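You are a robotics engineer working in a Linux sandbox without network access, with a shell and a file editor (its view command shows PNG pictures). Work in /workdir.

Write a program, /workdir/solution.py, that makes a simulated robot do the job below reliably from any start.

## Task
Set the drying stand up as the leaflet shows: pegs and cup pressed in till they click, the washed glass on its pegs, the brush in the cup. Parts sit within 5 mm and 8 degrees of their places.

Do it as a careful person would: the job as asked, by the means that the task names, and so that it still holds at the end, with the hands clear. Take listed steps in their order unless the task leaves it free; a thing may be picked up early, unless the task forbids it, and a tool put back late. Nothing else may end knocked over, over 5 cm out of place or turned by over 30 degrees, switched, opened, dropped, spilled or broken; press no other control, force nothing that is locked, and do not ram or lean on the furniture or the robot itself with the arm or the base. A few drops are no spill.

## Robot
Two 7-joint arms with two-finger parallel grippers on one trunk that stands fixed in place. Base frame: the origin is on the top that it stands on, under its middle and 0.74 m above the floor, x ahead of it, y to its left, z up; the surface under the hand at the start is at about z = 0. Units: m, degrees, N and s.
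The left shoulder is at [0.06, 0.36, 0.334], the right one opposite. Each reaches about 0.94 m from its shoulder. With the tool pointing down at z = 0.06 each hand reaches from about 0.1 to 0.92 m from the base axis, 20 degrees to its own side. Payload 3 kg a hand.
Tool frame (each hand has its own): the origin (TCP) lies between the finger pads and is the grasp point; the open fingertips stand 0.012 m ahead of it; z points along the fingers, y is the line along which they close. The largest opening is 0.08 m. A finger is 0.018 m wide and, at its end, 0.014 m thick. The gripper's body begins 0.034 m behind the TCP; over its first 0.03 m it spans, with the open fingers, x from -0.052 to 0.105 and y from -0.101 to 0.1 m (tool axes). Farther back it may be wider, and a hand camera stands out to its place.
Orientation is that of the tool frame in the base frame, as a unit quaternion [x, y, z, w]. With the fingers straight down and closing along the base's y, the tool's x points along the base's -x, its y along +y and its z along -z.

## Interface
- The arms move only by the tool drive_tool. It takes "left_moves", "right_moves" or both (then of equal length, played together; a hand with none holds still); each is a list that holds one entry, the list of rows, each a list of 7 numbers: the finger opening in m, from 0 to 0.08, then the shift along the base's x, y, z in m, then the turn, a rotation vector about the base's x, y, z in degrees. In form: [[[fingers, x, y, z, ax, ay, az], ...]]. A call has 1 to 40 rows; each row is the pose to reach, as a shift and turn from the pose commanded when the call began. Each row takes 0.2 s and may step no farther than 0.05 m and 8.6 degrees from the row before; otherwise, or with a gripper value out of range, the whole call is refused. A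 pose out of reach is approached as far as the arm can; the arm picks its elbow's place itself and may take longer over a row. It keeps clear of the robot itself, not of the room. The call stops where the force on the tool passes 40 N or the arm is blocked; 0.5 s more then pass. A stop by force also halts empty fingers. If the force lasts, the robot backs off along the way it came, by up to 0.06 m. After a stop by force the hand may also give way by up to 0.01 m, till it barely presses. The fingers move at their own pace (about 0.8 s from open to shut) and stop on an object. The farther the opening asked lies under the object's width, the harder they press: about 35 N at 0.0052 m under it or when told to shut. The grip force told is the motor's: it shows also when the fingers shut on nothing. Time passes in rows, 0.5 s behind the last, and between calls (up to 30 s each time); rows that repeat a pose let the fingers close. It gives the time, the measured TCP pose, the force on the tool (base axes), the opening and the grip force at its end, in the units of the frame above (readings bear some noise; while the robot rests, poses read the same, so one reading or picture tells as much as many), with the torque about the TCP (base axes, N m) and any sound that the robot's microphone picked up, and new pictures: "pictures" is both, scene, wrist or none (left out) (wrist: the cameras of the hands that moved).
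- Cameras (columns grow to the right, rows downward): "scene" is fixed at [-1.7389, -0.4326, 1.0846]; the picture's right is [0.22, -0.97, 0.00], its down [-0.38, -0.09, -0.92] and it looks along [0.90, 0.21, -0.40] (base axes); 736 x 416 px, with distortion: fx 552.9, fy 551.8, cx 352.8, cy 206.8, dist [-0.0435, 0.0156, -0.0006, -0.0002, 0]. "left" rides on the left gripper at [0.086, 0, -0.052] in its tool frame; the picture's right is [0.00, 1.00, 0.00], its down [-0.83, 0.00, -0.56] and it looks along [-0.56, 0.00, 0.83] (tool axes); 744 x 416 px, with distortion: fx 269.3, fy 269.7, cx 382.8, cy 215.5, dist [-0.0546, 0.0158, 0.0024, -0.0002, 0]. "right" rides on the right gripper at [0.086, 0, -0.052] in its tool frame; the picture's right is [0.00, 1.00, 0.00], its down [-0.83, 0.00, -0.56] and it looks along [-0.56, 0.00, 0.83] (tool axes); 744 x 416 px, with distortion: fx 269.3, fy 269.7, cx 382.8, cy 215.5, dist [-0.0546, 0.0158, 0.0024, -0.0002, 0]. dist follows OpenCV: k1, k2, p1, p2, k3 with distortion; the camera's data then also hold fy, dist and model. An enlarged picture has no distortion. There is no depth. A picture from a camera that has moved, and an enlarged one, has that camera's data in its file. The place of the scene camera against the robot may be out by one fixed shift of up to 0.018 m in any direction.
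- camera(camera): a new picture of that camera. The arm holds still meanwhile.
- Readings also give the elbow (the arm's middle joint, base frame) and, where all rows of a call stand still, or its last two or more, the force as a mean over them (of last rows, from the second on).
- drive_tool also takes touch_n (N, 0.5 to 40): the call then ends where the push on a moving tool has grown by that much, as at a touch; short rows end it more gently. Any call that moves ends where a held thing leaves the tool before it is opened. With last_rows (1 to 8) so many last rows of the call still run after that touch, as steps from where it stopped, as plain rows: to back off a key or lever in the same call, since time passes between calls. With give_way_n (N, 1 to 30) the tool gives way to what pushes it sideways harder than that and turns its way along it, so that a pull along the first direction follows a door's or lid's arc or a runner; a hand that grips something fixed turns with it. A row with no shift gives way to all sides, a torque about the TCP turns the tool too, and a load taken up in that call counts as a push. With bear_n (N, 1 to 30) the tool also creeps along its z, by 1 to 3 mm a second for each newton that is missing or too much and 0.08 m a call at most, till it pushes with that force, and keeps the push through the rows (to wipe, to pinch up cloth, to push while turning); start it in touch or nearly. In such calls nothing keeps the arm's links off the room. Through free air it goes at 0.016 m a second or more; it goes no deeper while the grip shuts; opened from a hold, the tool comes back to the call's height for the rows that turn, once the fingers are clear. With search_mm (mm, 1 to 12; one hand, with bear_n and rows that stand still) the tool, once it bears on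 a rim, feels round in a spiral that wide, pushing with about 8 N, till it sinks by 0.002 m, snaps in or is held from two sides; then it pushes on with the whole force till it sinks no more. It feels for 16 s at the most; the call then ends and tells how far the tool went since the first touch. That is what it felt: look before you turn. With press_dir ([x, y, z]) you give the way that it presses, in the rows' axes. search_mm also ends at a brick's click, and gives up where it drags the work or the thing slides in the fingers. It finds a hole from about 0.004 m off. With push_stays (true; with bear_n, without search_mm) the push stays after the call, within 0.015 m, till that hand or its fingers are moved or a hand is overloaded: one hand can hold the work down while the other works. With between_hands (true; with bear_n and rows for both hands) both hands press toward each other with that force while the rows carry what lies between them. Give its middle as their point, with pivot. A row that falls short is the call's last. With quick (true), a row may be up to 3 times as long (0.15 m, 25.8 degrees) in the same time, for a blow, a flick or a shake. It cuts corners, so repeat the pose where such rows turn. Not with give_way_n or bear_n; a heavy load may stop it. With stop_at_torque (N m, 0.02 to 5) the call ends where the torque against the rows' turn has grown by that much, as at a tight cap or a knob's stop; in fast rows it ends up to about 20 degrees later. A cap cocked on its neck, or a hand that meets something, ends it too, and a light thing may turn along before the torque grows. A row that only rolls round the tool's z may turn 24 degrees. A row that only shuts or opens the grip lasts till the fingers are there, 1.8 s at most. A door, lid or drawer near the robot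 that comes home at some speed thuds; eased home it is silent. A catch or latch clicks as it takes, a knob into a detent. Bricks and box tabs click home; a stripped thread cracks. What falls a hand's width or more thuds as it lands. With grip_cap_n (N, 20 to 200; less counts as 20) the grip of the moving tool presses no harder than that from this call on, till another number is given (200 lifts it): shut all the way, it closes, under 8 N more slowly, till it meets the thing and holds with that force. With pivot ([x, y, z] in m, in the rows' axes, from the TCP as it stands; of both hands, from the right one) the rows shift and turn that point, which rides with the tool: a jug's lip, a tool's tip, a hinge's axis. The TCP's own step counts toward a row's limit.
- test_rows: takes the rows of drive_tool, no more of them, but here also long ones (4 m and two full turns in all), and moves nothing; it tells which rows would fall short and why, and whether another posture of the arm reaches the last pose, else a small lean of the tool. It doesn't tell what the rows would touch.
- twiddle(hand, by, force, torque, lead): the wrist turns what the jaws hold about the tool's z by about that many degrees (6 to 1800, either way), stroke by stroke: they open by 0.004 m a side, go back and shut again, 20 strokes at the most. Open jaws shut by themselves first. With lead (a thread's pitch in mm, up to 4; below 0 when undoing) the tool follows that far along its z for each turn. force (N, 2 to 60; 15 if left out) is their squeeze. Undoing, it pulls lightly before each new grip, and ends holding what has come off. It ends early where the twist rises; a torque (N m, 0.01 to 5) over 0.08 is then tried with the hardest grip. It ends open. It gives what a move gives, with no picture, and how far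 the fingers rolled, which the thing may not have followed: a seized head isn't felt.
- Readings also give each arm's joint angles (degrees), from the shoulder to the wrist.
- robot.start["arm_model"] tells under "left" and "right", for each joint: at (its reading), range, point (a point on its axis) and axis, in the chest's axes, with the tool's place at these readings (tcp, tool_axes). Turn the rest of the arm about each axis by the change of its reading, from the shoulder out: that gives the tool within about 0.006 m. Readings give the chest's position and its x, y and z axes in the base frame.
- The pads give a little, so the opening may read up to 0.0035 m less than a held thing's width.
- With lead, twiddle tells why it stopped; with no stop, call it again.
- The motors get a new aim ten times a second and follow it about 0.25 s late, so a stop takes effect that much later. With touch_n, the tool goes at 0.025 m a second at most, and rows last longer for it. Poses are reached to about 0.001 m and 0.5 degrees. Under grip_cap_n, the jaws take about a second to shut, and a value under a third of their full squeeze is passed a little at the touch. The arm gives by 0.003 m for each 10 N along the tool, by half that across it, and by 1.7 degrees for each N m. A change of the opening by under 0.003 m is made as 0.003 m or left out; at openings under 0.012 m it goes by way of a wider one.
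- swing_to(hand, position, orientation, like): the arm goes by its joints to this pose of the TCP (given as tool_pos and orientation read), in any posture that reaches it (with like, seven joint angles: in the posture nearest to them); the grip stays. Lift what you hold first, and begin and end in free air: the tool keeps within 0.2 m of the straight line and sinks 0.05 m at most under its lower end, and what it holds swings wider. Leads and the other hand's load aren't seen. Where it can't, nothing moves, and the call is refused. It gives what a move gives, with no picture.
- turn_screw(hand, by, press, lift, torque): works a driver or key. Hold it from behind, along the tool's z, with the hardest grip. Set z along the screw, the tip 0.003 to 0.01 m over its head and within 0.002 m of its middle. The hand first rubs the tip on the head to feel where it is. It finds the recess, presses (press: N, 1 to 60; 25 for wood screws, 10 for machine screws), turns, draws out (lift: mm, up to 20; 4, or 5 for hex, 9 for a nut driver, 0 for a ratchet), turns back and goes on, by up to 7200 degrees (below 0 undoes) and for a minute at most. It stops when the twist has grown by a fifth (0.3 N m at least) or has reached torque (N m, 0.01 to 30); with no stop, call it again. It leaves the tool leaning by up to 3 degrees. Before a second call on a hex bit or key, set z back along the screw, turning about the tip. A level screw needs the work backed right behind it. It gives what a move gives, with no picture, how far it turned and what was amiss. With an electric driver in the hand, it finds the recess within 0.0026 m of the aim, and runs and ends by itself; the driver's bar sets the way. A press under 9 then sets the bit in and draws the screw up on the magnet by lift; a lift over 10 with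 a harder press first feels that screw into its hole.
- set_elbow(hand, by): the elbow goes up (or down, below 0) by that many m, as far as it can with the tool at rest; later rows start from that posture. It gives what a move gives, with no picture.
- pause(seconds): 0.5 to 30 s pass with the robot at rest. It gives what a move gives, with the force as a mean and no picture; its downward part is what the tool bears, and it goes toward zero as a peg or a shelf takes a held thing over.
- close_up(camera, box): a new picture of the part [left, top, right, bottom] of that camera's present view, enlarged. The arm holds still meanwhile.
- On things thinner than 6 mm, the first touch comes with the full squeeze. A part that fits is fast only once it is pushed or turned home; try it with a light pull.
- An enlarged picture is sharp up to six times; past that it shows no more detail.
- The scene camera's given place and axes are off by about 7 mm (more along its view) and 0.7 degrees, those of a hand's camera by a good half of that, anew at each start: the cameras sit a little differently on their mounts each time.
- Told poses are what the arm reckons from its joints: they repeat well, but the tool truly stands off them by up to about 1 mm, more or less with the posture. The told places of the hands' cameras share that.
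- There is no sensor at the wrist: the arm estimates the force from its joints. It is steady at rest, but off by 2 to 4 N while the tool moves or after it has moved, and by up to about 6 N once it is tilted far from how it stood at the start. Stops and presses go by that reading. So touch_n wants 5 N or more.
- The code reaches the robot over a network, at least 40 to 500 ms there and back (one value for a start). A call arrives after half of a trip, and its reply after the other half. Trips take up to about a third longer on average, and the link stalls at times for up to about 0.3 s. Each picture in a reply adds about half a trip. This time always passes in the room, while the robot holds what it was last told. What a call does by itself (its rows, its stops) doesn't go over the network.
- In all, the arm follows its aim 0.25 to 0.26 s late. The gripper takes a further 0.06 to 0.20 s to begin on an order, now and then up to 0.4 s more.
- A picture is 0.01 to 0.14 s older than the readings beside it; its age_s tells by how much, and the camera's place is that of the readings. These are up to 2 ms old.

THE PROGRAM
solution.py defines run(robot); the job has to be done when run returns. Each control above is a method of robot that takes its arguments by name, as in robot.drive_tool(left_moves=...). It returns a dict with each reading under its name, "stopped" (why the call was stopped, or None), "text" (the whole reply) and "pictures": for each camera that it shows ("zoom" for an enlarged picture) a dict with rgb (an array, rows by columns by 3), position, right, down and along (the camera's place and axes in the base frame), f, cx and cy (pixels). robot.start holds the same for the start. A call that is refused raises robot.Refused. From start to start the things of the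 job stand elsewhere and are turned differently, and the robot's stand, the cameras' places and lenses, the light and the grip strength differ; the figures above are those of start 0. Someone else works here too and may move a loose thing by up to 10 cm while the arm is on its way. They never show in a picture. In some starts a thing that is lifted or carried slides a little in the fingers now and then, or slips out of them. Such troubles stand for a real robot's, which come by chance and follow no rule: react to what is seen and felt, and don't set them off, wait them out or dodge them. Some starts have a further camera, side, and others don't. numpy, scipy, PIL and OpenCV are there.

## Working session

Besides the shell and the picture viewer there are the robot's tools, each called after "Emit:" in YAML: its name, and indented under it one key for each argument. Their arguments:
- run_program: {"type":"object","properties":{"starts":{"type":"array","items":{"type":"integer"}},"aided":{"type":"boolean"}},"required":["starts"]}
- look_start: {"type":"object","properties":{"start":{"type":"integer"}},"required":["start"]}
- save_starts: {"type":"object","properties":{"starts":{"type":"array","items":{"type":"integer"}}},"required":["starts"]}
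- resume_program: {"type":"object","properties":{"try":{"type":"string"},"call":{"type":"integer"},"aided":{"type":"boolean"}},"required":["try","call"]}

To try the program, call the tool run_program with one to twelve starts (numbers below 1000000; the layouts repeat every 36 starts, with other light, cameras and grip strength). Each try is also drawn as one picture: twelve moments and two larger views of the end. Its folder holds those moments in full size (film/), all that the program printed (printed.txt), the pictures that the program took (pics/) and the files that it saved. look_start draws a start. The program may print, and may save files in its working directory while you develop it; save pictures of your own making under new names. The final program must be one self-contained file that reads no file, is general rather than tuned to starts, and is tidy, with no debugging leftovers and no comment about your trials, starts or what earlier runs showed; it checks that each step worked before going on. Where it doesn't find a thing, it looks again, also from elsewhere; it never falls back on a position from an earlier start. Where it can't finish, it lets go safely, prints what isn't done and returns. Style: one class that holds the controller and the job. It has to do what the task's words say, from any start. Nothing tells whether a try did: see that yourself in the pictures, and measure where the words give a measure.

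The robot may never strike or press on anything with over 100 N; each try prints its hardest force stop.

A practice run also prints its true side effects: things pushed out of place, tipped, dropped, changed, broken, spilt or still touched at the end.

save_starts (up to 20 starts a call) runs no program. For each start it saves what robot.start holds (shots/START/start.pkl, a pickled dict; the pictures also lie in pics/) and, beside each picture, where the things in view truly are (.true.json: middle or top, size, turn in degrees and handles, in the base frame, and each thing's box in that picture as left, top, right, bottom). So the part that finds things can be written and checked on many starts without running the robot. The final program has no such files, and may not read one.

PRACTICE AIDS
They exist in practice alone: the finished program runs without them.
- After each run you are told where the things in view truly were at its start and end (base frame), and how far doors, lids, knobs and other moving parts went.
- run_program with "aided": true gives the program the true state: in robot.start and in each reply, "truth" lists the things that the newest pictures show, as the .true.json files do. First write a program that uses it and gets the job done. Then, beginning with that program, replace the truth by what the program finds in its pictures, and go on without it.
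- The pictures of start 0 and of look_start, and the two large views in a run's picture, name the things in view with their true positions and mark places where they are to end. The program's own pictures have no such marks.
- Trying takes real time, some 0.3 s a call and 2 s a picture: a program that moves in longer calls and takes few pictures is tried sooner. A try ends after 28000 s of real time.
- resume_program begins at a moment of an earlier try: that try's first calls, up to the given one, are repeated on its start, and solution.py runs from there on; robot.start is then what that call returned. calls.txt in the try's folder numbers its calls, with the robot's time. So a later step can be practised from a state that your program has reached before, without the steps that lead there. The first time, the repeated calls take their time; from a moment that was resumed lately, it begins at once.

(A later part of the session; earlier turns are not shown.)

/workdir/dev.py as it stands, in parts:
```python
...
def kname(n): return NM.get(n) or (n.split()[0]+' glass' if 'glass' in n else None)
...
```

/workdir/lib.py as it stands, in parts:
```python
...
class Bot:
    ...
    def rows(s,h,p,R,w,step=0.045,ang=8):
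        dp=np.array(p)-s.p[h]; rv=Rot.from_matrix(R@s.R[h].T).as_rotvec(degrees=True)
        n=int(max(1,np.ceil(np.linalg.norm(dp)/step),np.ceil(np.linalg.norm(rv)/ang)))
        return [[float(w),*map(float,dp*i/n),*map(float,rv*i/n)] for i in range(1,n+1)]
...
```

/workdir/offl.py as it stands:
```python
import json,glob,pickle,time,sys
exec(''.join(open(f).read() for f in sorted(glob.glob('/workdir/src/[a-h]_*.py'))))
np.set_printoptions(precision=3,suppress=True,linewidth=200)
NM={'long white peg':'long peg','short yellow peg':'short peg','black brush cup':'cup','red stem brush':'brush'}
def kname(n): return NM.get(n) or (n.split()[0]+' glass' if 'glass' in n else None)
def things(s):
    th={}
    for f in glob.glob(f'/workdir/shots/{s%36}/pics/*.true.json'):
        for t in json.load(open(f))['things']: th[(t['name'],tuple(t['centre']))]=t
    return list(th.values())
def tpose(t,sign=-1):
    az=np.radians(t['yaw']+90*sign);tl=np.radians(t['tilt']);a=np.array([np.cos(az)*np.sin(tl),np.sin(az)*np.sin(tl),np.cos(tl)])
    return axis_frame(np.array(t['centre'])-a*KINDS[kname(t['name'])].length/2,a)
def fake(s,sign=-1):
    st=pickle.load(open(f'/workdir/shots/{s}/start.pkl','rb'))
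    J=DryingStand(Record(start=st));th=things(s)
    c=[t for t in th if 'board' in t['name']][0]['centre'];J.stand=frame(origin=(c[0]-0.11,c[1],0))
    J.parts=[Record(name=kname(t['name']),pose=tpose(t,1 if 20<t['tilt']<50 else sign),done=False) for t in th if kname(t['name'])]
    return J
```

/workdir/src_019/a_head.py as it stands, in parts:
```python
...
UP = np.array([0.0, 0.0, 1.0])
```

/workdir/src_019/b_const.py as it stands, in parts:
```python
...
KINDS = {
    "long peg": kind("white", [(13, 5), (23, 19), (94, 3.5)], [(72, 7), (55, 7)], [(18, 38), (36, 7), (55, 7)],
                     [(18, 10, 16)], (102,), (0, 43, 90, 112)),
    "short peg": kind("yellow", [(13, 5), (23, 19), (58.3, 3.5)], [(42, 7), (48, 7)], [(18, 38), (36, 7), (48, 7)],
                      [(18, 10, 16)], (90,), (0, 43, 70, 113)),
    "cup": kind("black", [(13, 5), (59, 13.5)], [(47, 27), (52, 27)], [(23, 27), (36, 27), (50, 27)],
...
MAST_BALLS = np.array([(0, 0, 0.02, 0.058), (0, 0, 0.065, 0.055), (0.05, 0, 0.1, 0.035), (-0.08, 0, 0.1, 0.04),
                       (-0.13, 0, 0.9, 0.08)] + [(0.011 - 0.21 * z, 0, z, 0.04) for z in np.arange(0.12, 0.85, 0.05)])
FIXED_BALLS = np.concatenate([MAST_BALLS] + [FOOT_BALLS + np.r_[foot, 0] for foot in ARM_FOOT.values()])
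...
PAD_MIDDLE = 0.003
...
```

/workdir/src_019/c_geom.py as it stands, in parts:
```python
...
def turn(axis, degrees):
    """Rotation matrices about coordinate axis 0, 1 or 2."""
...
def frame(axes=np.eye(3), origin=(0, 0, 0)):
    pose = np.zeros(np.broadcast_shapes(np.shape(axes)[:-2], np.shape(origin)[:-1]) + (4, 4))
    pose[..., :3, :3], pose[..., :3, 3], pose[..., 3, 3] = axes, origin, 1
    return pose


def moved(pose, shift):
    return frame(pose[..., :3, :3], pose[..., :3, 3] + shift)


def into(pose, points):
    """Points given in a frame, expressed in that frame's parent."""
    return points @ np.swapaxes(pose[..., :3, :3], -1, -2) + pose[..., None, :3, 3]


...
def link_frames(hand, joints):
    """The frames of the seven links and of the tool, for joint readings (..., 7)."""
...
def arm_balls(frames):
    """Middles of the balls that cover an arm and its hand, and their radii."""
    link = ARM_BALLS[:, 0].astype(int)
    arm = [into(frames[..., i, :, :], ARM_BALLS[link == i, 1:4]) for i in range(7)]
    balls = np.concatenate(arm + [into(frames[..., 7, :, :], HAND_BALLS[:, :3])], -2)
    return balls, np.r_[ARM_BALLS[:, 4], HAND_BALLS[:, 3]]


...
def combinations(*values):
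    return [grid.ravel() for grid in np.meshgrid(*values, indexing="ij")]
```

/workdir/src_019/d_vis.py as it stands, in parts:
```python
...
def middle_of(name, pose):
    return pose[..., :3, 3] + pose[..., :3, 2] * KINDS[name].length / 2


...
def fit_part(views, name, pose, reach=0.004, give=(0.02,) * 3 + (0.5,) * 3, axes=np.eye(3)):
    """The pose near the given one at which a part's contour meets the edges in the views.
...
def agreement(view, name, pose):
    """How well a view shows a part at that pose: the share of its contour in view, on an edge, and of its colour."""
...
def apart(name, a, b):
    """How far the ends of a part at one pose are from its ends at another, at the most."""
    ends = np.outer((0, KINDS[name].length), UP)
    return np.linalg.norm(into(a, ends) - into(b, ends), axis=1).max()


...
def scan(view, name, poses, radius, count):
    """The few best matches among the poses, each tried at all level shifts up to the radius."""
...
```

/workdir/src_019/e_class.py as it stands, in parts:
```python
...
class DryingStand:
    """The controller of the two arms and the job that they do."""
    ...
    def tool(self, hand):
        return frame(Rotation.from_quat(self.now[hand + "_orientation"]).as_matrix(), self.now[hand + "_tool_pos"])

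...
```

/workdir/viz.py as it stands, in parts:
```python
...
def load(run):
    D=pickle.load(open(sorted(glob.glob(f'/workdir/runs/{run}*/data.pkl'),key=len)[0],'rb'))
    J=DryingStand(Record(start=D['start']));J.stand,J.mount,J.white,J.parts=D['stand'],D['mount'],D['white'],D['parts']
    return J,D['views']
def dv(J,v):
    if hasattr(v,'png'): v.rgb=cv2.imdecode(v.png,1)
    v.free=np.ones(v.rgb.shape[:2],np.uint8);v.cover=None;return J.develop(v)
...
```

```bash
cd /workdir; for s in 3 26 9 1; do echo "== $s"; grep -E "SETBACK|REFUSED|doubt|unsure|survey [a-z]|set_down|LIFT|stopped|passed|thud" runs/019_start$s/printed.txt | cut -c1-200; done
```

```text
== 3
   [71] REFUSED swing_to it found no way there; nothing moved [  3.6   6.7  16.9 148.7 -34.   -6.7   1.6]
[78]  SETBACK the long peg has slid in the left hand
   [109] swing right [] [194.4 171.3 112.3] F [2.5, -0.6, -0.3] w 0.0113 0.0 stopped (right hand): the held thing left the tool
[109]  SETBACK the right arm was stopped: stopped (right hand): the held thing left the tool; the commanded pose is now the measured one
[110] doubt cup
[212] take right P final=LIFT w=0.01 h=0.018 lean=90 skew=0 cost=2.9 open=0.026 shift=[-0.7 -1.5 65. ] at [420.9 -39.2  29.3]
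[220] set_down 
[226] doubt short peg
== 26
[60] take left  final=LIFT w=0.038 h=0.018 lean=-90 skew=0 cost=0.4 open=0.054 shift=[ 0.  0. 65.] at [411.5 344.2  33.3]
   [130] REFUSED swing_to it found no way there; nothing moved [-26.1  12.1  86.5 144.6 -37.4  60.2 -17.2]
   [133] REFUSED swing_to it found no way there; nothing moved [-71.3  31.1 103.6 167.1 -58.3  36.1 -62.9]
   [135] REFUSED swing_to it found no way there; nothing moved [-71.3  31.1 103.6 167.1 -58.3  36.1 -62.9]
   [137] REFUSED swing_to it found no way there; nothing moved [-71.3  31.1 103.6 167.1 -58.3  36.1 -62.9]
   [143] drive left [30, 4] [270.4 127.2  62.2] F [-1.2, 1.2, -3.5] w 0.0062 40.9 the left tool went since the first touch: [-0.0003, 0.0004, -0.0094] | heard: snap | stops so far: 1, the hardest at 4
   [277] REFUSED swing_to it found no way there; nothing moved [-74.7  42.9 108.4 166.7 -59.7  48.5  43.3]
   [279] REFUSED swing_to it found no way there; nothing moved [-74.7  42.9 108.4 166.7 -59.7  48.5  43.3]
[311] doubt pink glass
[312]  SETBACK the left hand did not get hold of the pink glass
[326] doubt pink glass
[327]  SETBACK the right hand did not get hold of the pink glass
[341] doubt pink glass
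[342]  SETBACK the left hand did not get hold of the pink glass
[356] doubt pink glass
[357]  SETBACK the right hand did not get hold of the pink glass
[371] doubt pink glass
[372]  SETBACK the left hand did not get hold of the pink glass
[388]  SETBACK the right arm does not follow its route
[389] take left  final=LIFT w=0.035 h=0.005 lean=-105 skew=-40 cost=7.8 open=0.055 shift=[-5.2  7.5 64.4] at [ 134.2 -215.    19.3]
[409]  SETBACK the right hand did not get hold of the pink glass
[421]  SETBACK the right hand did not get hold of the pink glass
[433]  SETBACK the right hand did not get hold of the pink glass
[450]  SETBACK the right hand did not get hold of the pink glass
[451] set_down 
[459] doubt pink glass
== 9
[165] take right P final=LIFT w=0.01 h=0.018 lean=90 skew=0 cost=3.2 open=0.026 shift=[-0.2 -0.2 65. ] at [218.8 315.4  30. ]
[174] set_down 
[182] doubt short peg
[273]  SETBACK the brush has slid in the left hand
== 1
   [301] REFUSED swing_to it found no way there; nothing moved [ 21.2  -6.2  33.3 146.3   5.4  39.1  50.1]
[309]  SETBACK the purple glass has slid in the right hand
[310] set_down 
[316] doubt purple glass
```

```bash
cd /workdir; sed -n '/===== pink/,/\[466\]/p' runs/019_start26/printed.txt | cut -c1-190 | grep -v "survey" | head -70; sed -n '/===== cup/,/===== short/p' runs/019_start3/printed.txt | cut -c1-190 | head -30;  sed -n '/===== purple/,/===== pink/p' runs/019_start1/printed.txt | cut -c1-190 | head -12
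```

```text
[306] step ===== pink glass 5 cpu 81 real 788
[306] take left  final=False w=0.035 h=0.002 lean=150 skew=0 cost=8.9 open=0.051 shift=[21.4 -1.3 61.4] at [ 133.8 -214.9   18.7]
[309] close_on left e0.88 err [-0.5  0.6  0. ] tilt 104.7/106
[311] doubt pink glass
[312]  SETBACK the left hand did not get hold of the pink glass
[321] take right  final=False w=0.035 h=0.002 lean=150 skew=0 cost=10.0 open=0.051 shift=[40.5 -2.2 50.8] at [ 134.7 -215.2   19. ]
[324] close_on right e0.85 err [0.3 0.6 0.1] tilt 104.7/106
[326] doubt pink glass
[327]  SETBACK the right hand did not get hold of the pink glass
[334] take left  final=False w=0.035 h=0.002 lean=150 skew=0 cost=11.2 open=0.051 shift=[21.4 -1.1 61.4] at [ 134.4 -215.2   19.1]
[339] close_on left e0.87 err [-0.1  0.8  0. ] tilt 104.8/106
[341] doubt pink glass
[342]  SETBACK the left hand did not get hold of the pink glass
[351] take right  final=False w=0.035 h=0.002 lean=150 skew=0 cost=13.1 open=0.051 shift=[40.6 -1.9 50.8] at [ 134.7 -215.4   18.8]
[354] close_on right e0.85 err [0.5 0.7 0. ] tilt 104.6/106
[356] doubt pink glass
[357]  SETBACK the right hand did not get hold of the pink glass
[364] take left  final=False w=0.035 h=0.002 lean=150 skew=0 cost=14.2 open=0.051 shift=[21.4 -1.1 61.4] at [ 134.6 -215.4   19.1]
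[369] close_on left e0.86 err [-0.2  0.8  0.1] tilt 104.7/106
[371] doubt pink glass
[372]  SETBACK the left hand did not get hold of the pink glass
[381] take right  final=False w=0.035 h=0.002 lean=150 skew=0 cost=15.7 open=0.051 shift=[40.6 -1.9 50.8] at [ 134.2 -215.    19.3]
[388]  SETBACK the right arm does not follow its route
[389] take left  final=LIFT w=0.035 h=0.005 lean=-105 skew=-40 cost=7.8 open=0.055 shift=[-5.2  7.5 64.4] at [ 134.2 -215.    19.3]
[394] close_on left e0.76 err [-0.2  1.   0. ] tilt 105.8/106
[398] hand_over 
[402]   check_load left e0.70 err [-3.4  8.9 -0.8] tilt 54.8/54 foot [6.9 0.5 4.3] axis [-55.4  -0.1  14.8]
[406] close_on right e0.51 err [ 9.  -4.3  0.6] tilt 54.8/54
   [408] drive right [7] [322.1  23.2 234.7] F [0.9, 0.0, 1.6] w 0.031 0.0 stops so far: 1, the hardest at 42 N | 
[409]  SETBACK the right hand did not get hold of the pink glass
[410] hand_over 
[415]   check_load left e0.78 err [-4.2  9.6 -0.3] tilt 54.9/55 foot [6.8 1.  4.5] axis [-55.4  -0.2  14.8]
[418] close_on right e0.32 err [10.4  0.   0.6] tilt 54.9/55
   [420] drive right [7] [338.6 -97.4 239.3] F [-0.9, -0.1, -1.5] w 0.031 0.1 stops so far: 1, the hardest at 42 N | 
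[421]  SETBACK the right hand did not get hold of the pink glass
[422] hand_over 
[426]   check_load left e0.75 err [-4.8  9.4 -0.3] tilt 75.1/70 foot [6.8 1.3 4.5] axis [-55.4  -0.2  14.8]
[430] close_on right e0.33 err [ 9.3 -4.8 -1.6] tilt 75.1/70
   [432] drive right [7] [320.2  11.1 222.6] F [-2.1, 2.0, 0.4] w 0.031 0.0 stops so far: 1, the hardest at 42 N | 
[433]  SETBACK the right hand did not get hold of the pink glass
[434] hand_over 
[442]   check_load left e0.77 err [-5.7 10.5 -0.2] tilt 74.8/105 foot [6.7 1.5 4.7] axis [-55.4  -0.2  14.7]
[445] close_on right e0.82 err [7.7 0.1 9.2] tilt 74.8/105
[450]  SETBACK the right hand did not get hold of the pink glass
[451] set_down 
   [457] drive left [5] [ 326.8 -187.6   34.8] F [-0.9, 0.8, -0.3] w 0.0352 18.7 stops so far: 1, the hardest at 42 N | 
[459] doubt pink glass
[467] take left  final=False w=0.035 h=0.006 lean=-105 skew=0 cost=3.0 open=0.051 shift=[ 0.  0. 65.] at [ 329.4 -177.5   30. ]
[472] close_on left e0.80 err [-0.5  0.3  1.2] tilt 105.4/106
[476] hand_over 
[478]   check_load left e0.91 err [-0.3 -0.3 -0.2] tilt 75.0/76 foot [ 6.8 -0.3  2.5] axis [-55.4   0.   14.7]
[481] close_on right e0.85 err [-0.2  0.7  0.3] tilt 75.0/76
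[486] put right cost 0.4
[490]   check_load right e0.89 err [-0.   0.  -0.1] tilt 0.1/1 foot [ 0.2 -0.1 39.8] axis [ -0.1   0.  -57.3]
[490]   sight [ 0.3 -0.2 -0. ] axis [ 0.2 -0.4]
[492]   check_load right e0.93 err [-0.1 -0.1  0. ] tilt 0.6/1 foot [ 0.5 -0.2 39.8] axis [ -0.1   0.1 -57.3]
   [494] drive right [5] [270.7 -22.4  80.7] F [-1.7, 1.3, 1.9] w 0.0138 20.1 stops so far: 1, the hardest at 42 N | 
[497]   sits True e0.96 apart 0.8 err [-0.4  0.1 -0.5] tilt 0.2/0
cpu 123 MB 246 views 103 calls 498 {'drive_tool': 502, 'swing_to': 421, 'camera': 57, 'close_up': 69, 'pause': 15}











[100] step ===== cup 1 cpu 28 real 265
[100] take right P final=False w=0.059 h=0.029 lean=90 skew=0 cost=9.0 open=0.075 shift=[-0. -0. 65.] at [137.2 240.3  13.5]
[104] close_on right e0.79 err [-0.4 -1.1 -0.4] tilt 90.5/91
[108] hand_over 
   [109] swing right [] [194.4 171.3 112.3] F [2.5, -0.6, -0.3] w 0.0113 0.0 stopped (right hand): the held thing left the tool
[109]  SETBACK the right arm was stopped: stopped (right hand): the held thing left the tool; the commanded pose is now the measured one
[110] doubt cup
[110] survey 
[118]   survey 
[118] take right  final=False w=0.027 h=0.047 lean=-120 skew=0 cost=6.6 open=0.043 shift=[ 0.  0. 65.] at [219.7 176.1  25.6]
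[123] close_on right e0.85 err [-1.1  0.1  0.4] tilt 91.2/91
[127] hand_over 
[131]   check_load right e0.94 err [-0.3 -0.  -0.4] tilt 35.1/35 foot [ 43.8  -0.2 -18.5] axis [-49.6   0.   28.6]
[134] close_on left e0.89 err [0.3 0.8 0.3] tilt 35.1/35
[139] put left cost 0.3
[142]   check_load left e0.95 err [-0.1 -0.3 -0.6] tilt 0.2/1 foot [-0.4  0.2 54.8] axis [  0.1  -0.1 -57.3]
[142]   sight [-0.3 -0.1  0. ] axis [0. 0.]
[144]   check_load left e0.87 err [-0.1  0.5 -0.2] tilt 0.3/1 foot [-0.6  0.5 54.7] axis [  0.1  -0.2 -57.3]
   [146] drive left [30, 4] [338.8 -47.9  72.8] F [3.1, 4.0, 0.6] w 0.0254 35.0 the left tool went since the first touch: [-0.0004, 0.0002, -0.0012] | heard: snap | it sank and bears again, 
[149]   sits True e0.89 apart 0.8 err [-0.3 -0.7 -0.5] tilt 0.5/0
[149] step ===== short peg 3 cpu 41 real 396
[277] step ===== purple glass 4 cpu 69 real 780
[277] take left  final=False w=0.025 h=0.014 lean=-90 skew=0 cost=8.4 open=0.041 shift=[-0.3  8.5 64.4] at [ 186.6 -217.3   11.7]
[283] close_on left e0.87 err [-0.1  0.5 -0.4] tilt 89.8/90
[287] hand_over 
[290]   check_load left e0.87 err [-0.6 -0.5  0.2] tilt 75.4/76 foot [13.4 -0.1  7.9] axis [-57.3  -0.    0.2]
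[293] close_on right e0.65 err [-0.1 -0.8 -0.2] tilt 75.4/76
[298] put right cost 1.2
   [301] REFUSED swing_to it found no way there; nothing moved [ 21.2  -6.2  33.3 146.3   5.4  39.1  50.1]
[305]   check_load right e0.89 err [-0.2 -0.1  0.2] tilt 0.2/0 foot [ 0.8 -0.2 42.7] axis [ -0.   -0.1 -57.3]
[305]   sight [-0.1 -0.2  0.1] axis [-0.2 -0.2]
[309]  SETBACK the purple glass has slid in the right hand
[310] set_down 
```

```bash
cd /workdir; cat viz.py viz2.py; cat > lg.py <<'E'
import pickle,sys,numpy as np,types
np.set_printoptions(precision=1,suppress=True,linewidth=220)
D=pickle.load(open(f'runs/{sys.argv[1]}/data.pkl','rb'))
for a in sys.argv[2:]:
  lo,hi=map(int,a.split('-'))
  for n,k,a,r in D['log']:
    if lo<=n<=hi:
        h='left' if 'left_moves' in a else 'right' if 'right_moves' in a else a.get('hand') or a.get('camera')
        o=np.array(a[h+'_moves'][0][-1])[:4]*1000 if k=='drive_tool' else ''
        if r is None: print(n,k,h,'REFUSED');continue
        if h and k in('drive_tool','swing_to'): print(n,k[:5],h[0],o,a.get('touch_n',''),np.array(r[h+'_tool_pos'])*1000,'F',r[h+'_ft_force'],'w',r[h+'_gripper_width'],r[h+'_grip_force'],np.array(r[h+'_joint angles']).round().astype(int),(r['stopped'] or '')[:110])
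        else: print(n,k,h)
E
python lg.py 019_start26 309-312 324-327 381-388 395-397; python lg.py 019_start3 105-109;  python lg.py 019_start1 294-309
```

```text
from offl import *
from PIL import Image
def load(run):
    D=pickle.load(open(sorted(glob.glob(f'/workdir/runs/{run}*/data.pkl'),key=len)[0],'rb'))
    J=DryingStand(Record(start=D['start']));J.stand,J.mount,J.white,J.parts=D['stand'],D['mount'],D['white'],D['parts']
    return J,D['views']
def dv(J,v):
    if hasattr(v,'png'): v.rgb=cv2.imdecode(v.png,1)
    v.free=np.ones(v.rgb.shape[:2],np.uint8);v.cover=None;return J.develop(v)
def draw(V,items,sc=1,crop=None,size=None):
    im=cv2.resize(V.rgb,None,fx=sc,fy=sc,interpolation=cv2.INTER_CUBIC);allp=[]
    for name,pose,col in items:
        if pose is None: continue
        p,o,ok=contour(V,name,pose,0.002)
        px=(project(V,p[ok])+0.5)*sc-0.5;allp.append(px)
        for q in px: cv2.circle(im,tuple(np.int32(np.clip(q,-9999,9999)*16)),12,col,-1,cv2.LINE_AA,4)
    if crop:
        a=np.concatenate(allp);c=(a.min(0)+a.max(0))/2;r=max(np.ptp(a,axis=0))/2*crop+4
        im=cv2.warpAffine(im,np.array([[1,0,r-c[0]],[0,1,r-c[1]]])*size/2/r,(size,size),flags=cv2.INTER_AREA if size<2*r else cv2.INTER_LINEAR)
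    return im
def sheet(ims,cols,out):
    h=max(i.shape[0] for i in ims);w=max(i.shape[1] for i in ims);W=np.zeros((h*((len(ims)+cols-1)//cols),w*cols,3),np.uint8)
    for k,i in enumerate(ims): W[k//cols*h:k//cols*h+i.shape[0],k%cols*w:k%cols*w+i.shape[1]]=i
    Image.fromarray(W).save(out)
if __name__=='__main__':
    J,VS=load(sys.argv[1]);ims=[]
    for c in sys.argv[2:]:
        i=[k for k,v in enumerate(VS) if v.call==int(c)][0];v=dv(J,VS[i])
        parts=VS[i+1].parts if i+1<len(VS) else [(p.name,p.pose,p.done) for p in J.parts]
        im=draw(v,[(n,p,(255,0,255)) for n,p,d in parts])
        im=cv2.resize(im,(int(im.shape[1]*300/im.shape[0]),300),interpolation=cv2.INTER_AREA) if len(sys.argv)>6 else im
        cv2.putText(im,f'{c} {v.caller}',(5,18),0,0.6,(255,255,0),2);ims.append(im)
    sheet(ims,3 if len(ims)>4 else 2 if len(ims)>1 else 1,'tmp/v.png')
from viz import *
ims=[];cache={}
for a in sys.argv[1:]:
    run,cs=a.split(':')
    J,VS=load(run)
    for c in cs.split(','):
        i=[k for k,v in enumerate(VS) if v.call<=int(c)][-1];v=dv(J,VS[i])
        parts=VS[i+1].parts if i+1<len(VS) else [(p.name,p.pose,p.done) for p in J.parts]
        im=draw(v,[(n,p,(255,0,255)) for n,p,d in parts])
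        im=cv2.resize(im,(int(im.shape[1]*330/im.shape[0]),330),interpolation=cv2.INTER_AREA)
        cv2.putText(im,f'{run[-2:]} {v.call} {v.caller}',(5,18),0,0.6,(255,255,0),2);ims.append(im)
sheet(ims,3 if len(ims)>4 else 2 if len(ims)>1 else 1,'tmp/v.png')
309 camera left
310 drive l [51.   0.2  0.1  0.4]  [ 152.6 -216.1   82.9] F [-0.5, 0.6, -1.8] w 0.0508 0.1 [ 37  45  37 106  19  57  53] 
311 drive l [ 51.  -20.8   0.8 -61.7] 7 [ 140.  -215.7   44.5] F [-0.6, -0.4, -1.4] w 0.0508 0.1 [ 39  50  36 106  18  52  52] 
312 drive l [51.  13.2 -1.  38. ]  [ 153.4 -216.    82. ] F [0.1, 0.5, -3.4] w 0.0508 0.0 [ 37  45  36 106  19  56  53] 
324 camera right
325 drive r [51.   0.6 -0.2  0.1]  [ 172.8 -217.8   72.6] F [-0.5, 0.2, -0.5] w 0.0509 0.1 [ 33   2   0 169  31  53   7] 
326 drive r [ 51.  -40.2   2.5 -51.4] 7 [ 140.  -215.9   30.9] F [0.9, 0.3, 1.4] w 0.0509 0.0 [ 35  12   5 170  43  43   0] 
327 drive r [51.  33.1 -1.6 41.1]  [ 173.9 -217.7   71.9] F [-0.9, 1.0, 0.6] w 0.0509 0.1 [ 32   2   0 169  31  53   6] 
381 camera right
382 drive r [51.  0.  0.  0.]  [ 209.9 -113.4  175.9] F [-0.8, 1.3, 2.3] w 0.0509 0.1 [  8   4  44 142   7  84  11] 
383 swing r   [ 172.3 -217.1   72.7] F [-0.1, 2.0, 2.6] w 0.0509 0.1 [ 17   1  16 170  31  52   7] 
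384 swing r   [ 172.2 -217.    72.8] F [-0.1, 2.2, 2.4] w 0.0509 0.2 [ 17   1  16 170  31  52   7] 
385 swing r   [ 172.2 -217.    72.8] F [-0.1, 1.8, 2.4] w 0.0509 0.1 [ 17   1  16 170  31  52   7] 
386 swing r   [ 172.2 -217.    72.8] F [0.0, 1.9, 2.5] w 0.0509 0.0 [ 17   1  16 170  31  52   7] 
387 swing r   [ 172.2 -217.    72.8] F [-0.1, 1.9, 2.3] w 0.0509 0.0 [ 17   1  16 170  31  52   7] 
388 swing r   [ 172.2 -217.    72.8] F [-0.1, 2.1, 2.5] w 0.0509 0.0 [ 17   1  16 170  31  52   7] 
395 drive l [55.   0.8 -0.  -0.7]  [ 122.9 -205.8   86.6] F [-1.4, 1.4, -1.7] w 0.0547 0.0 [ 55  28  26 128 -30  19 -41] 
396 drive l [ 55.    4.8  -8.  -63.5] 7 [ 128.  -214.1   23.2] F [-1.4, 1.1, -1.4] w 0.0547 0.1 [ 61  38  18 123 -36  14 -36] 
397 drive l [0. 0. 0. 0.]  [ 127.7 -214.1   23.1] F [-1.3, 0.8, -1.2] w 0.035 18.5 [ 61  37  17 123 -37  14 -36] 
105 drive r [75.   0.5  0.1 -1.3]  [129.8 212.4  79.7] F [1.6, 0.4, 2.8] w 0.0753 0.1 [ 41  35  38 123   5  26 -93] 
106 drive r [ 75.   -0.2   0.2 -64.3] 7 [129.6 212.   15.4] F [-0.6, -0.4, 1.3] w 0.0753 0.0 [ 45  44  33 121   1  21 -93] 
107 drive r [0. 0. 0. 0.]  [129.5 212.   15.4] F [-0.8, -0.2, 1.5] w 0.0583 34.6 [ 45  44  33 121   1  21 -93] 
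108 drive r [ 0.   0.1  0.5 65. ]  [129.7 212.5  80. ] F [-0.2, -0.3, 1.3] w 0.0583 34.7 [ 40  36  38 123   4  27 -92] 
109 swing r   [194.4 171.3 112.3] F [2.5, -0.6, -0.3] w 0.0113 0.0 [ 42  23  31 131   1  24 -59] stopped (right hand): the held thing left the tool; the commanded pose is now the measured one
294 drive r [31.   0.8 -0.6 -0.8]  [ 363.2 -150.9  165.5] F [2.3, -2.6, 0.9] w 0.031 0.1 [ -15   12   20  148   65   80 -179] 
295 drive r [ 31.  -25.3  53.1 -14.5] 7 [337.4 -97.8 151.6] F [-1.6, -2.8, -1.4] w 0.031 0.0 [ -10   13   24  151   73   75 -181] 
296 drive r [0. 0. 0. 0.]  [337.3 -97.8 151.5] F [-1.3, -3.3, -1.3] w 0.0142 17.2 [ -10   13   24  151   73   75 -181] 
297 drive l [41.  0.  0.  0.]  [322.2 -71.9 151. ] F [0.1, -0.5, 0.0] w 0.0413 0.0 [ 29  10  30 141 -61  26  50] 
298 drive l [ 41.  -36.8   6.9  81.9]  [285.2 -64.4 233.2] F [0.6, -0.7, -1.1] w 0.0413 0.0 [ 32  -9  33 147 -32  29  30] 
299 swing l   [477.5 359.8 510.6] F [0.2, -0.1, 0.3] w 0.0413 0.2 [  0 -25   0 118   0  87   0] 
300 swing r   [337.3 -98.  251.5] F [-1.4, -2.2, -1.8] w 0.0142 17.0 [ -11   -7   24  154   74   86 -169] 
301 swing_to right REFUSED
302 swing r   [305.8 -93.5 182.5] F [-0.7, -1.6, -0.9] w 0.0141 17.0 [  2  -7  32 150  40  63 -60] 
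303 swing r   [322.4   1.7 202.5] F [1.6, 0.7, -1.5] w 0.0141 16.5 [ 19  -6  35 146   6  39  50] 
304 swing r   [321.9   2.1 152.5] F [-0.4, -0.3, 3.1] w 0.0141 16.8 [ 18   2  36 148  -3  31  56] 
305 close_up right
306 drive r [  0.   -0.1  -0.5 -28.4] 7 [321.9   1.8 123.6] F [1.4, 0.6, 0.6] w 0.0141 16.5 [ 19   7  34 148 -10  26  61] 
307 close_up right
308 camera right
309 drive r [ 0.   0.   0.  28.6] 20 [321.3   1.6 152.2] F [0.6, -0.8, 0.0] w 0.0141 16.5 [ 18   2  35 148  -3  31  56] 
```

```bash
cd /workdir; cat > t_g.py <<'E'
from offl import *
np.set_printoptions(precision=0)
Q=[];rows=[]
for f in sorted(glob.glob('runs/0[12]*/data.pkl')):
    D=pickle.load(open(f,'rb'))
    if 'log' not in D: continue
    prev=D['start']
    for n,k,a,r in D['log']:
        if r is None or 'left_joint angles' not in r: continue
        if k in('drive_tool','swing_to'):
            h='left' if 'left_moves' in a else 'right' if 'right_moves' in a else a.get('hand')
            q=np.array(r[h+'_joint angles']);Q.append(q)
            goal=np.array(a['position']) if k=='swing_to' else np.array(prev[h+'_tool_pos'])+a[h+'_moves'][0][-1][1:4]
            miss=np.linalg.norm(goal-r[h+'_tool_pos'])*1000
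            F=link_frames(h,q);b,rad=arm_balls(F)
            d=np.linalg.norm(b[8:,None]-FIXED_BALLS[:,:3],axis=-1)-rad[8:,None]-FIXED_BALLS[:,3];i,j=np.unravel_index(d.argmin(),d.shape)
            rows.append((d.min()*1000,f[5:16],n,k[:5],h,round(miss,1),i+8,j-len(MAST_BALLS),q,r['stopped']))
        prev=r
print(np.min(Q,0),np.max(Q,0));print([ (j['range']) for j in D['start']['arm_model']['left']['joints']] if 'joints' in D['start']['arm_model']['left'] else D['start']['arm_model']['left'])
for r in sorted(rows,key=lambda r:r[0])[:14]: print(round(r[0]),*r[1:-1])
print('short');
for r in rows:
    if r[5]>3 and not r[-1] and r[5]!=0 and r[3]: 
        if r[0]<40 or r[8][3]>165 : print(round(r[0]),*r[1:-1])
E
python t_g.py
```

```text
[ -84.  -52.  -23.   63. -148.  -28. -204.] [ 62.  70. 132. 170. 122. 119. 108.]
{'at': [11.59, 14.43, 4.46, 102.16, -1.23, 63.53, 16.53], 'range': [[-164.0, 164.0], [-99.0, 99.0], [-164.0, 164.0], [6.0, 174.0], [-164.0, 164.0], [-33.0, 179.0], [-209.0, 119.0]], 'point': [[0.06, 0.36, 0.0], [0.06, 0.36, 0.0], [0.1372, 0.3442, 0.3061], [0.2139, 0.3219, 0.2856], [0.5792, 0.2158, 0.1877], [0.5792, 0.2158, 0.1877], [0.6634, 0.1909, 0.0806]], 'axis': [[0.0, 0.0, -1.0], [0.2009, 0.9796, 0.0], [-0.2442, 0.0501, -0.9684], [0.2741, 0.9615, -0.0194], [-0.8579, 0.2536, 0.4469], [0.2833, 0.959, -0.0002], [0.0014, -0.0002, 1.0]], 'slides': [False, False, False, False, False, False, False], 'tcp': [0.6633, 0.1909, -0.0194], 'tool_axes': [[-1.0, -0.0012, 0.0014], [-0.0012, 1.0, 0.0002], [-0.0014, 0.0002, -1.0]]}
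14 019_start1/ 285 drive left 0.6 31 8 [ 57.  39.  19. 120. -31.  18. -77.]
14 019_start1/ 286 drive left 0.2 31 8 [ 57.  39.  19. 120. -32.  17. -77.]
15 019_start26 123 swing left 0.5 34 -18 [ 38.  16.  28. 140.  10.  66.  17.]
15 019_start26 125 drive left 0.4 34 -18 [ 38.  16.  28. 140.  10.  66.  17.]
15 019_start26 128 drive left 0.6 34 -18 [ 37.  16.  28. 140.  11.  66.  17.]
18 019_start26 311 drive left 24.7 28 8 [ 39.  50.  36. 106.  18.  52.  52.]
18 019_start26 371 drive left 26.0 28 8 [ 41.  49.  34. 106.  20.  53.  51.]
19 019_start3/ 290 drive right 0.5 35 8 [ 40.  -5.  35. 168. -25.  74. -12.]
19 019_start3/ 293 drive right 1.1 35 8 [ 40.  -6.  35. 168. -25.  74. -12.]
19 019_start3/ 108 drive right 0.4 28 1 [ 40.  36.  38. 123.   4.  27. -92.]
19 019_start26 341 drive left 24.1 28 8 [ 41.  49.  34. 106.  20.  53.  51.]
19 019_start3/ 288 swing right 0.5 35 8 [ 40.  -5.  35. 167. -26.  74. -11.]
19 019_start3/ 103 swing right 0.7 28 1 [ 42.  35.  37. 123.   5.  28. -92.]
19 019_start3/ 105 drive right 0.7 28 1 [ 41.  35.  38. 123.   5.  26. -93.]
short
27 019_start26 187 drive right 3.8 28 1 [  61.   49.   13.   87.  -21.   29. -188.]
18 019_start26 311 drive left 24.7 28 8 [ 39.  50.  36. 106.  18.  52.  52.]
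22 019_start26 326 drive right 12.2 28 8 [ 35.  12.   5. 170.  43.  43.  -0.]
19 019_start26 341 drive left 24.1 28 8 [ 41.  49.  34. 106.  20.  53.  51.]
23 019_start26 356 drive right 12.6 28 8 [ 36.  12.   5. 170.  43.  43.  -0.]
18 019_start26 371 drive left 26.0 28 8 [ 41.  49.  34. 106.  20.  53.  51.]
```

```bash
cd /workdir; python viz2.py 019_start26:402,406,418 019_start1:305,307,308
```

```text
(no output)
```

View /workdir/tmp/v.png

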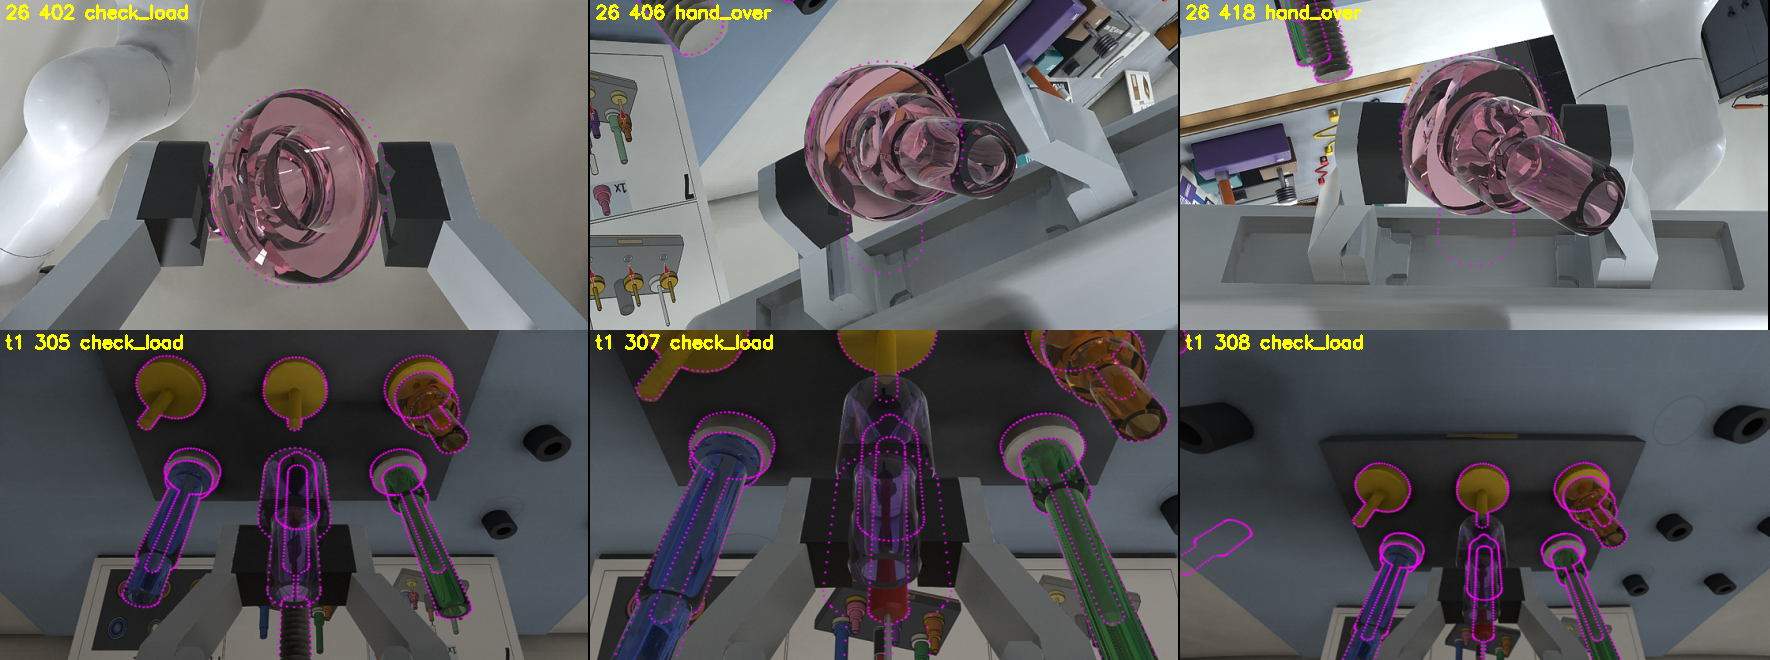

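```bash
cd /workdir; cat > t_h.py <<'E'
from viz import *
rows=[]
for f in sorted(glob.glob('runs/01[89]*/data.pkl')):
    run=f.split('/')[1];J,VS=load(run)
    for i,v in enumerate(VS):
        if v.caller!='check_load' or not v.held[v.hand]: continue
        n,pose,w=v.held[v.hand];tool=v.bodies[v.hand][1];dv(J,v);exp=tool@pose
        p=fit_part([v],n,exp,0.004,(0.005, 0.002, 0.005, 0.03, 0.2, 0.03),tool[:3,:3])
        ts=[t for t in v.truth or [] if kname(t['name'])==n];e=min([np.linalg.norm(middle_of(n,exp)-t['centre']) for t in ts],default=np.nan)
        a=agreement(v,n,p);rows.append((a[1],run,v.call,n,a[0],apart(n,p,exp)*1000,e*1000,v.focal[0],np.median(v.rgb)))
        v.rgb=v.tone=v.cue=None
rows.sort();print(len(rows))
for r in rows:
    if r[0]<0.72 or r[5]>3 or r[6]>3: print('%.2f %s %d %s seen %.2f apart %.1f trueerr %.1f f %d med %d'%r)
E
python t_h.py
```

```text
310
0.54 018_start3 224 short peg seen 0.61 apart 0.6 trueerr 23.3 f 269 med 110
0.54 018_start3 223 short peg seen 0.66 apart 0.7 trueerr 23.3 f 530 med 112
0.67 019_start26 190 short peg seen 0.67 apart 1.2 trueerr 1.4 f 543 med 131
0.71 018_start30 371 blue glass seen 0.71 apart 0.8 trueerr 0.5 f 269 med 112
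0.73 018_start4 215 green glass seen 0.66 apart 2.4 trueerr 7.8 f 316 med 110
0.74 019_start3 78 long peg seen 0.62 apart 5.3 trueerr 0.3 f 269 med 114
0.76 018_start4 217 green glass seen 0.66 apart 2.2 trueerr 7.1 f 395 med 99
0.79 019_start3 77 long peg seen 0.61 apart 4.3 trueerr 1.2 f 596 med 123
0.81 019_start26 426 pink glass seen 0.75 apart 1.5 trueerr 10.3 f 604 med 125
0.81 019_start26 442 pink glass seen 0.69 apart 0.9 trueerr 11.8 f 586 med 126
0.82 018_start0 371 orange glass seen 0.54 apart 2.5 trueerr 3.5 f 401 med 98
0.83 018_start30 375 blue glass seen 0.72 apart 2.3 trueerr 3.7 f 369 med 131
0.83 019_start26 415 pink glass seen 0.75 apart 1.9 trueerr 9.9 f 584 med 120
0.84 019_start26 402 pink glass seen 0.75 apart 2.3 trueerr 9.2 f 589 med 131
0.84 018_start0 273 green glass seen 0.69 apart 3.7 trueerr 0.9 f 370 med 113
0.85 018_start30 296 short peg seen 0.46 apart 3.5 trueerr 4.3 f 269 med 99
0.86 018_start0 373 orange glass seen 0.54 apart 2.4 trueerr 3.1 f 537 med 78
0.87 019_start9 233 green glass seen 0.71 apart 4.0 trueerr 1.0 f 311 med 152
0.87 018_start30 377 blue glass seen 0.72 apart 1.9 trueerr 3.2 f 451 med 119
0.88 018_start30 441 purple glass seen 0.51 apart 3.3 trueerr 1.4 f 269 med 99
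0.89 018_start30 295 short peg seen 0.47 apart 3.3 trueerr 4.3 f 429 med 104
0.91 018_start0 310 brush seen 0.72 apart 3.3 trueerr 2.1 f 269 med 107
0.92 018_start30 281 short peg seen 0.67 apart 2.5 trueerr 4.9 f 596 med 108
0.92 018_start4 316 brush seen 0.72 apart 3.3 trueerr 1.5 f 305 med 118
0.92 018_start30 370 blue glass seen 0.73 apart 4.5 trueerr 0.5 f 455 med 112
0.92 018_start0 309 brush seen 0.72 apart 3.3 trueerr 2.1 f 313 med 116
0.93 018_start2 328 brush seen 0.72 apart 3.4 trueerr 1.4 f 269 med 101
0.93 018_start0 393 purple glass seen 0.53 apart 3.6 trueerr 0.6 f 521 med 63
0.93 018_start26 415 brush seen 0.71 apart 3.1 trueerr 1.3 f 304 med 133
0.93 018_start30 396 brush seen 0.71 apart 3.8 trueerr 1.1 f 269 med 110
0.94 018_start2 327 brush seen 0.72 apart 3.8 trueerr 1.4 f 327 med 96
0.94 018_start30 395 brush seen 0.72 apart 4.0 trueerr 1.1 f 328 med 110
0.94 019_start1 308 purple glass seen 0.55 apart 3.7 trueerr 0.5 f 269 med 72
0.95 019_start9 272 brush seen 0.72 apart 4.4 trueerr 1.3 f 361 med 128
0.95 018_start26 416 brush seen 0.69 apart 3.0 trueerr 1.3 f 269 med 126
0.95 018_start30 440 purple glass seen 0.52 apart 3.2 trueerr 1.4 f 531 med 76
0.96 018_start2 122 cup seen 0.49 apart 1.4 trueerr 3.3 f 550 med 103
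0.96 019_start1 307 purple glass seen 0.55 apart 3.4 trueerr 0.5 f 514 med 53
0.96 018_start26 457 purple glass seen 0.56 apart 3.6 trueerr 1.1 f 510 med 77
0.98 019_start9 318 purple glass seen 0.56 apart 3.9 trueerr 1.2 f 597 med 64
```

```bash
cd /workdir; cat > mk_loads.py <<'E'
from viz import *
out=[]
for f in sorted(glob.glob('runs/01[789]*/data.pkl')+glob.glob('runs/0[2-9]*/data.pkl')):
    run=f.split('/')[1];J,VS=load(run)
    for i,v in enumerate(VS):
        if v.caller!='check_load' or not v.held[v.hand]: continue
        n,pose,w=v.held[v.hand];tool=v.bodies[v.hand][1];exp=tool@pose
        ts=[t for t in v.truth or [] if kname(t['name'])==n]
        t=min(ts,key=lambda t:np.linalg.norm(middle_of(n,exp)-t['centre'])) if ts else None
        out.append(Record(run=run,v=v,name=n,exp=exp,tool=tool,t=t,mount=J.mount,white=J.white,stand=J.stand,first=not(VS[i-1].caller=='check_load' and VS[i-1].hand==v.hand)))
pickle.dump((out,J.robot.start),open('tmp/loads.pkl','wb'));print(len(out))
E
python mk_loads.py; cat > t_i.py <<'E'
from viz import *
L,st=pickle.load(open('tmp/loads.pkl','rb'));J=DryingStand(Record(start=st))
def prep(r):
    J.mount,J.white,J.stand=r.mount,r.white,r.stand;return dv(J,Record(**vars(r.v)))
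if __name__=='__main__':
  np.set_printoptions(precision=1)
  R={}
  for r in L:
    if not r.first or r.t is None or np.linalg.norm(middle_of(r.name,r.exp)-r.t['centre'])>0.003: continue
    v=prep(r);n=r.name;A=r.tool[:3,:3]
    p=fit_part([v],n,r.exp,0.004,(0.005, 0.002, 0.005, 0.03, 0.2, 0.03),A);q=fit_part([v],n,r.exp,0.003,(0.001,)*3+(0.015,)*3)
    ends=np.outer((0,KINDS[n].length),UP);up=(r.exp[:3,2]@A)[2]<-0.8
    R.setdefault((n,up),[]).append(np.r_[((into(p,ends)-into(r.exp,ends))@A)[:,[0,2]].ravel()*1000,((middle_of(n,np.array([r.exp,q,p]))-r.t['centre'])@A)[:,[0,2]].ravel()*1000,100*agreement(v,n,q)[1],100*agreement(v,n,p)[1]])
  print('loose-exp foot xz, top xz | exp-true xz, tight-true xz, loose-true xz| edged tight, loose')
  for k,x in sorted(R.items()): print(k,len(x),np.mean(x,0),'\n       sd',np.std(x,0),'min',np.min(x,0)[-2:])
E
python t_i.py
```

```text
401
loose-exp foot xz, top xz | exp-true xz, tight-true xz, loose-true xz| edged tight, loose
('blue glass', np.False_) 2 [-0.9 -0.3 -0.5  0.6 -0.4  0.2 -0.3  0.3 -1.1  0.4 86.1 88.7] 
       sd [1.5 0.6 1.4 0.7 0.4 0.  0.1 0.5 1.  0.6 3.3 6. ] min [82.8 82.7]
('blue glass', np.True_) 10 [ 0.7 -0.3  0.3 -0.3 -0.5 -0.1 -0.3 -0.   0.  -0.4 86.1 90. ] 
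       sd [0.6 1.1 1.  1.  0.7 1.3 0.8 1.1 0.8 0.5 5.5 2. ] min [76.2 86.9]
('brush', np.True_) 11 [-1.1 -0.8  2.7 -0.7  0.   0.7 -0.1  0.7  0.8 -0.  86.5 93.1] 
       sd [1.  0.7 0.9 0.7 0.8 0.4 0.7 0.3 0.8 0.6 4.1 1.5] min [80.9 90.3]
('cup', np.False_) 11 [-0.4 -0.2 -0.4 -0.1  0.1  0.4  0.1  0.4 -0.3  0.3 86.4 92.5] 
       sd [ 0.9  0.8  0.8  0.5  0.8  0.8  0.8  0.7  0.6  0.4 18.4  4.8] min [30.3 81.3]
('cup', np.True_) 12 [-0.3  0.6 -0.2  0.5  0.2 -0.6  0.  -0.3 -0.1 -0.1 90.6 94.1] 
       sd [ 0.5  0.6  0.3  0.7  0.5  0.7  0.6  0.7  0.6  0.5 11.1  1.7] min [54.1 91.1]
('green glass', np.True_) 10 [-0.2 -0.2 -0.7 -0.2 -0.5  0.5 -0.6  0.3 -1.   0.3 80.6 83.3] 
       sd [0.4 0.7 1.6 0.7 0.2 0.9 0.3 0.8 0.8 0.6 4.2 2.9] min [72.9 77.7]
('long peg', np.False_) 26 [-0.1  0.2 -0.3 -0.4  0.   0.3 -0.1  0.2 -0.2  0.2 83.9 85.8] 
       sd [0.7 1.  1.  1.  0.9 0.8 0.7 0.7 0.6 0.5 7.4 5.5] min [60.8 74.1]
('long peg', np.True_) 24 [ 0.1  0.3 -0.1  0.3 -0.3  0.5 -0.2  0.6 -0.3  0.8 88.3 89. ] 
       sd [0.5 0.7 0.8 0.7 0.7 0.8 0.7 0.5 0.6 0.4 5.3 5.2] min [72.2 71.3]
('orange glass', np.True_) 9 [-0.  -0.3  0.4 -0.3 -0.6  0.7 -0.6  0.7 -0.4  0.4 87.8 91.7] 
       sd [1.  0.7 1.  0.6 0.6 0.6 0.4 0.5 0.9 0.6 3.9 3.9] min [82.1 85.7]
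('pink glass', np.False_) 1 [ 0.3  1.4  0.1  0.5 -0.7 -0.8 -0.3 -0.2 -0.5  0.2 90.6 94.4] 
       sd [0. 0. 0. 0. 0. 0. 0. 0. 0. 0. 0. 0.] min [90.6 94.4]
('pink glass', np.True_) 9 [ 0.2 -0.6  0.4 -0.6 -0.2  0.7 -0.2  0.5  0.1  0.  87.5 89.6] 
       sd [0.4 0.4 1.2 0.5 0.5 0.7 0.5 0.8 0.6 0.6 7.  3.8] min [71.5 83.4]
('purple glass', np.False_) 3 [-0.5 -0.1 -0.5 -0.1  0.1  0.5 -0.3  0.3 -0.4  0.4 89.4 91.4] 
       sd [0.1 0.4 0.1 0.6 0.5 0.3 0.5 0.2 0.4 0.2 5.2 3.7] min [84.4 88.6]
('purple glass', np.True_) 11 [ 0.5 -0.4  1.2 -0.4 -0.2  0.3 -0.1  0.4  0.7 -0.1 88.8 90.7] 
       sd [0.9 0.8 1.  0.9 0.5 0.8 0.6 0.7 0.9 0.9 4.5 3.9] min [78.9 82.6]
('short peg', np.False_) 29 [-0.2 -0.4 -0.2  0.   0.   0.7 -0.2  0.6 -0.2  0.6 86.1 92.8] 
       sd [ 0.7  0.8  0.7  0.9  0.9  0.8  0.7  0.8  0.6  0.5 14.6  5.6] min [32.2 67.3]
('short peg', np.True_) 30 [-0.5  0.2 -0.4  0.2 -0.1  0.6 -0.3  0.6 -0.5  0.9 94.2 95.7] 
       sd [0.6 0.5 0.6 0.5 0.8 0.8 0.7 0.7 0.6 0.5 5.1 1.9] min [75.8 89.2]
```

```bash
cd /workdir; cat > t_j.py <<'E'
from t_i import *
np.set_printoptions(precision=1)
def cands(view,name,expected,tool):
    held=np.linalg.inv(tool)@expected;loose = (0.005, 0.002, 0.005, 0.03, 0.2, 0.03)
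    lean, along = combinations(np.arange(-60, 61, 3.0), np.arange(-0.018, 0.019, 0.003))
    pads = frame(origin=PAD_MIDDLE * UP)
    slid = tool @ pads @ frame(turn(1, lean)) @ np.linalg.inv(pads) @ held @ frame(origin=along[:, None] * UP)
    poses=[fit_part([view], name, expected, 0.003, (0.001,) * 3 + (0.015,) * 3)]+[fit_part([view], name, g, 0.004, loose, tool[:3, :3]) for g in [expected]+scan(view, name, slid, 0.004, 4)]
    return [(p,agreement(view,name,p)) for p in poses]
if __name__=='__main__':
  rng=np.random.default_rng(int(sys.argv[1]));out=[];t0=time.time()
  for r in L[int(sys.argv[1])::2]:
    if r.t is None or np.linalg.norm(middle_of(r.name,r.exp)-r.t['centre'])>0.0025: continue
    v=prep(r);n=r.name;T=r.tool;true=fit_part([v], n, r.exp, 0.003, (0.001,) * 3 + (0.015,) * 3)
    pads=T@frame(origin=PAD_MIDDLE*UP)
    for kind_ in ('none',rng.choice(['rot','shift','both'])):
        a=rng.choice([-1,1])*rng.uniform(2,25)*(kind_ in('rot','both'));d=rng.uniform(0.002,0.01)*(kind_ in('shift','both'))
        exp=r.exp if kind_=='none' else moved(pads@frame(turn(1,a))@np.linalg.inv(pads)@r.exp,d*UP)
        out.append(Record(run=r.run,call=v.call,name=n,kind=kind_,a=a,d=d,true=true,exp=exp,tool=T,c=cands(v,n,exp,T)))
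  pickle.dump(out,open(f'tmp/c{sys.argv[1]}.pkl','wb'));print(len(out),time.time()-t0)
E
export OPENBLAS_NUM_THREADS=1; (timeout 570 python t_j.py 0 & timeout 570 python t_j.py 1; wait)
```

```text
380 124.7087299823761
370 147.85432934761047
```

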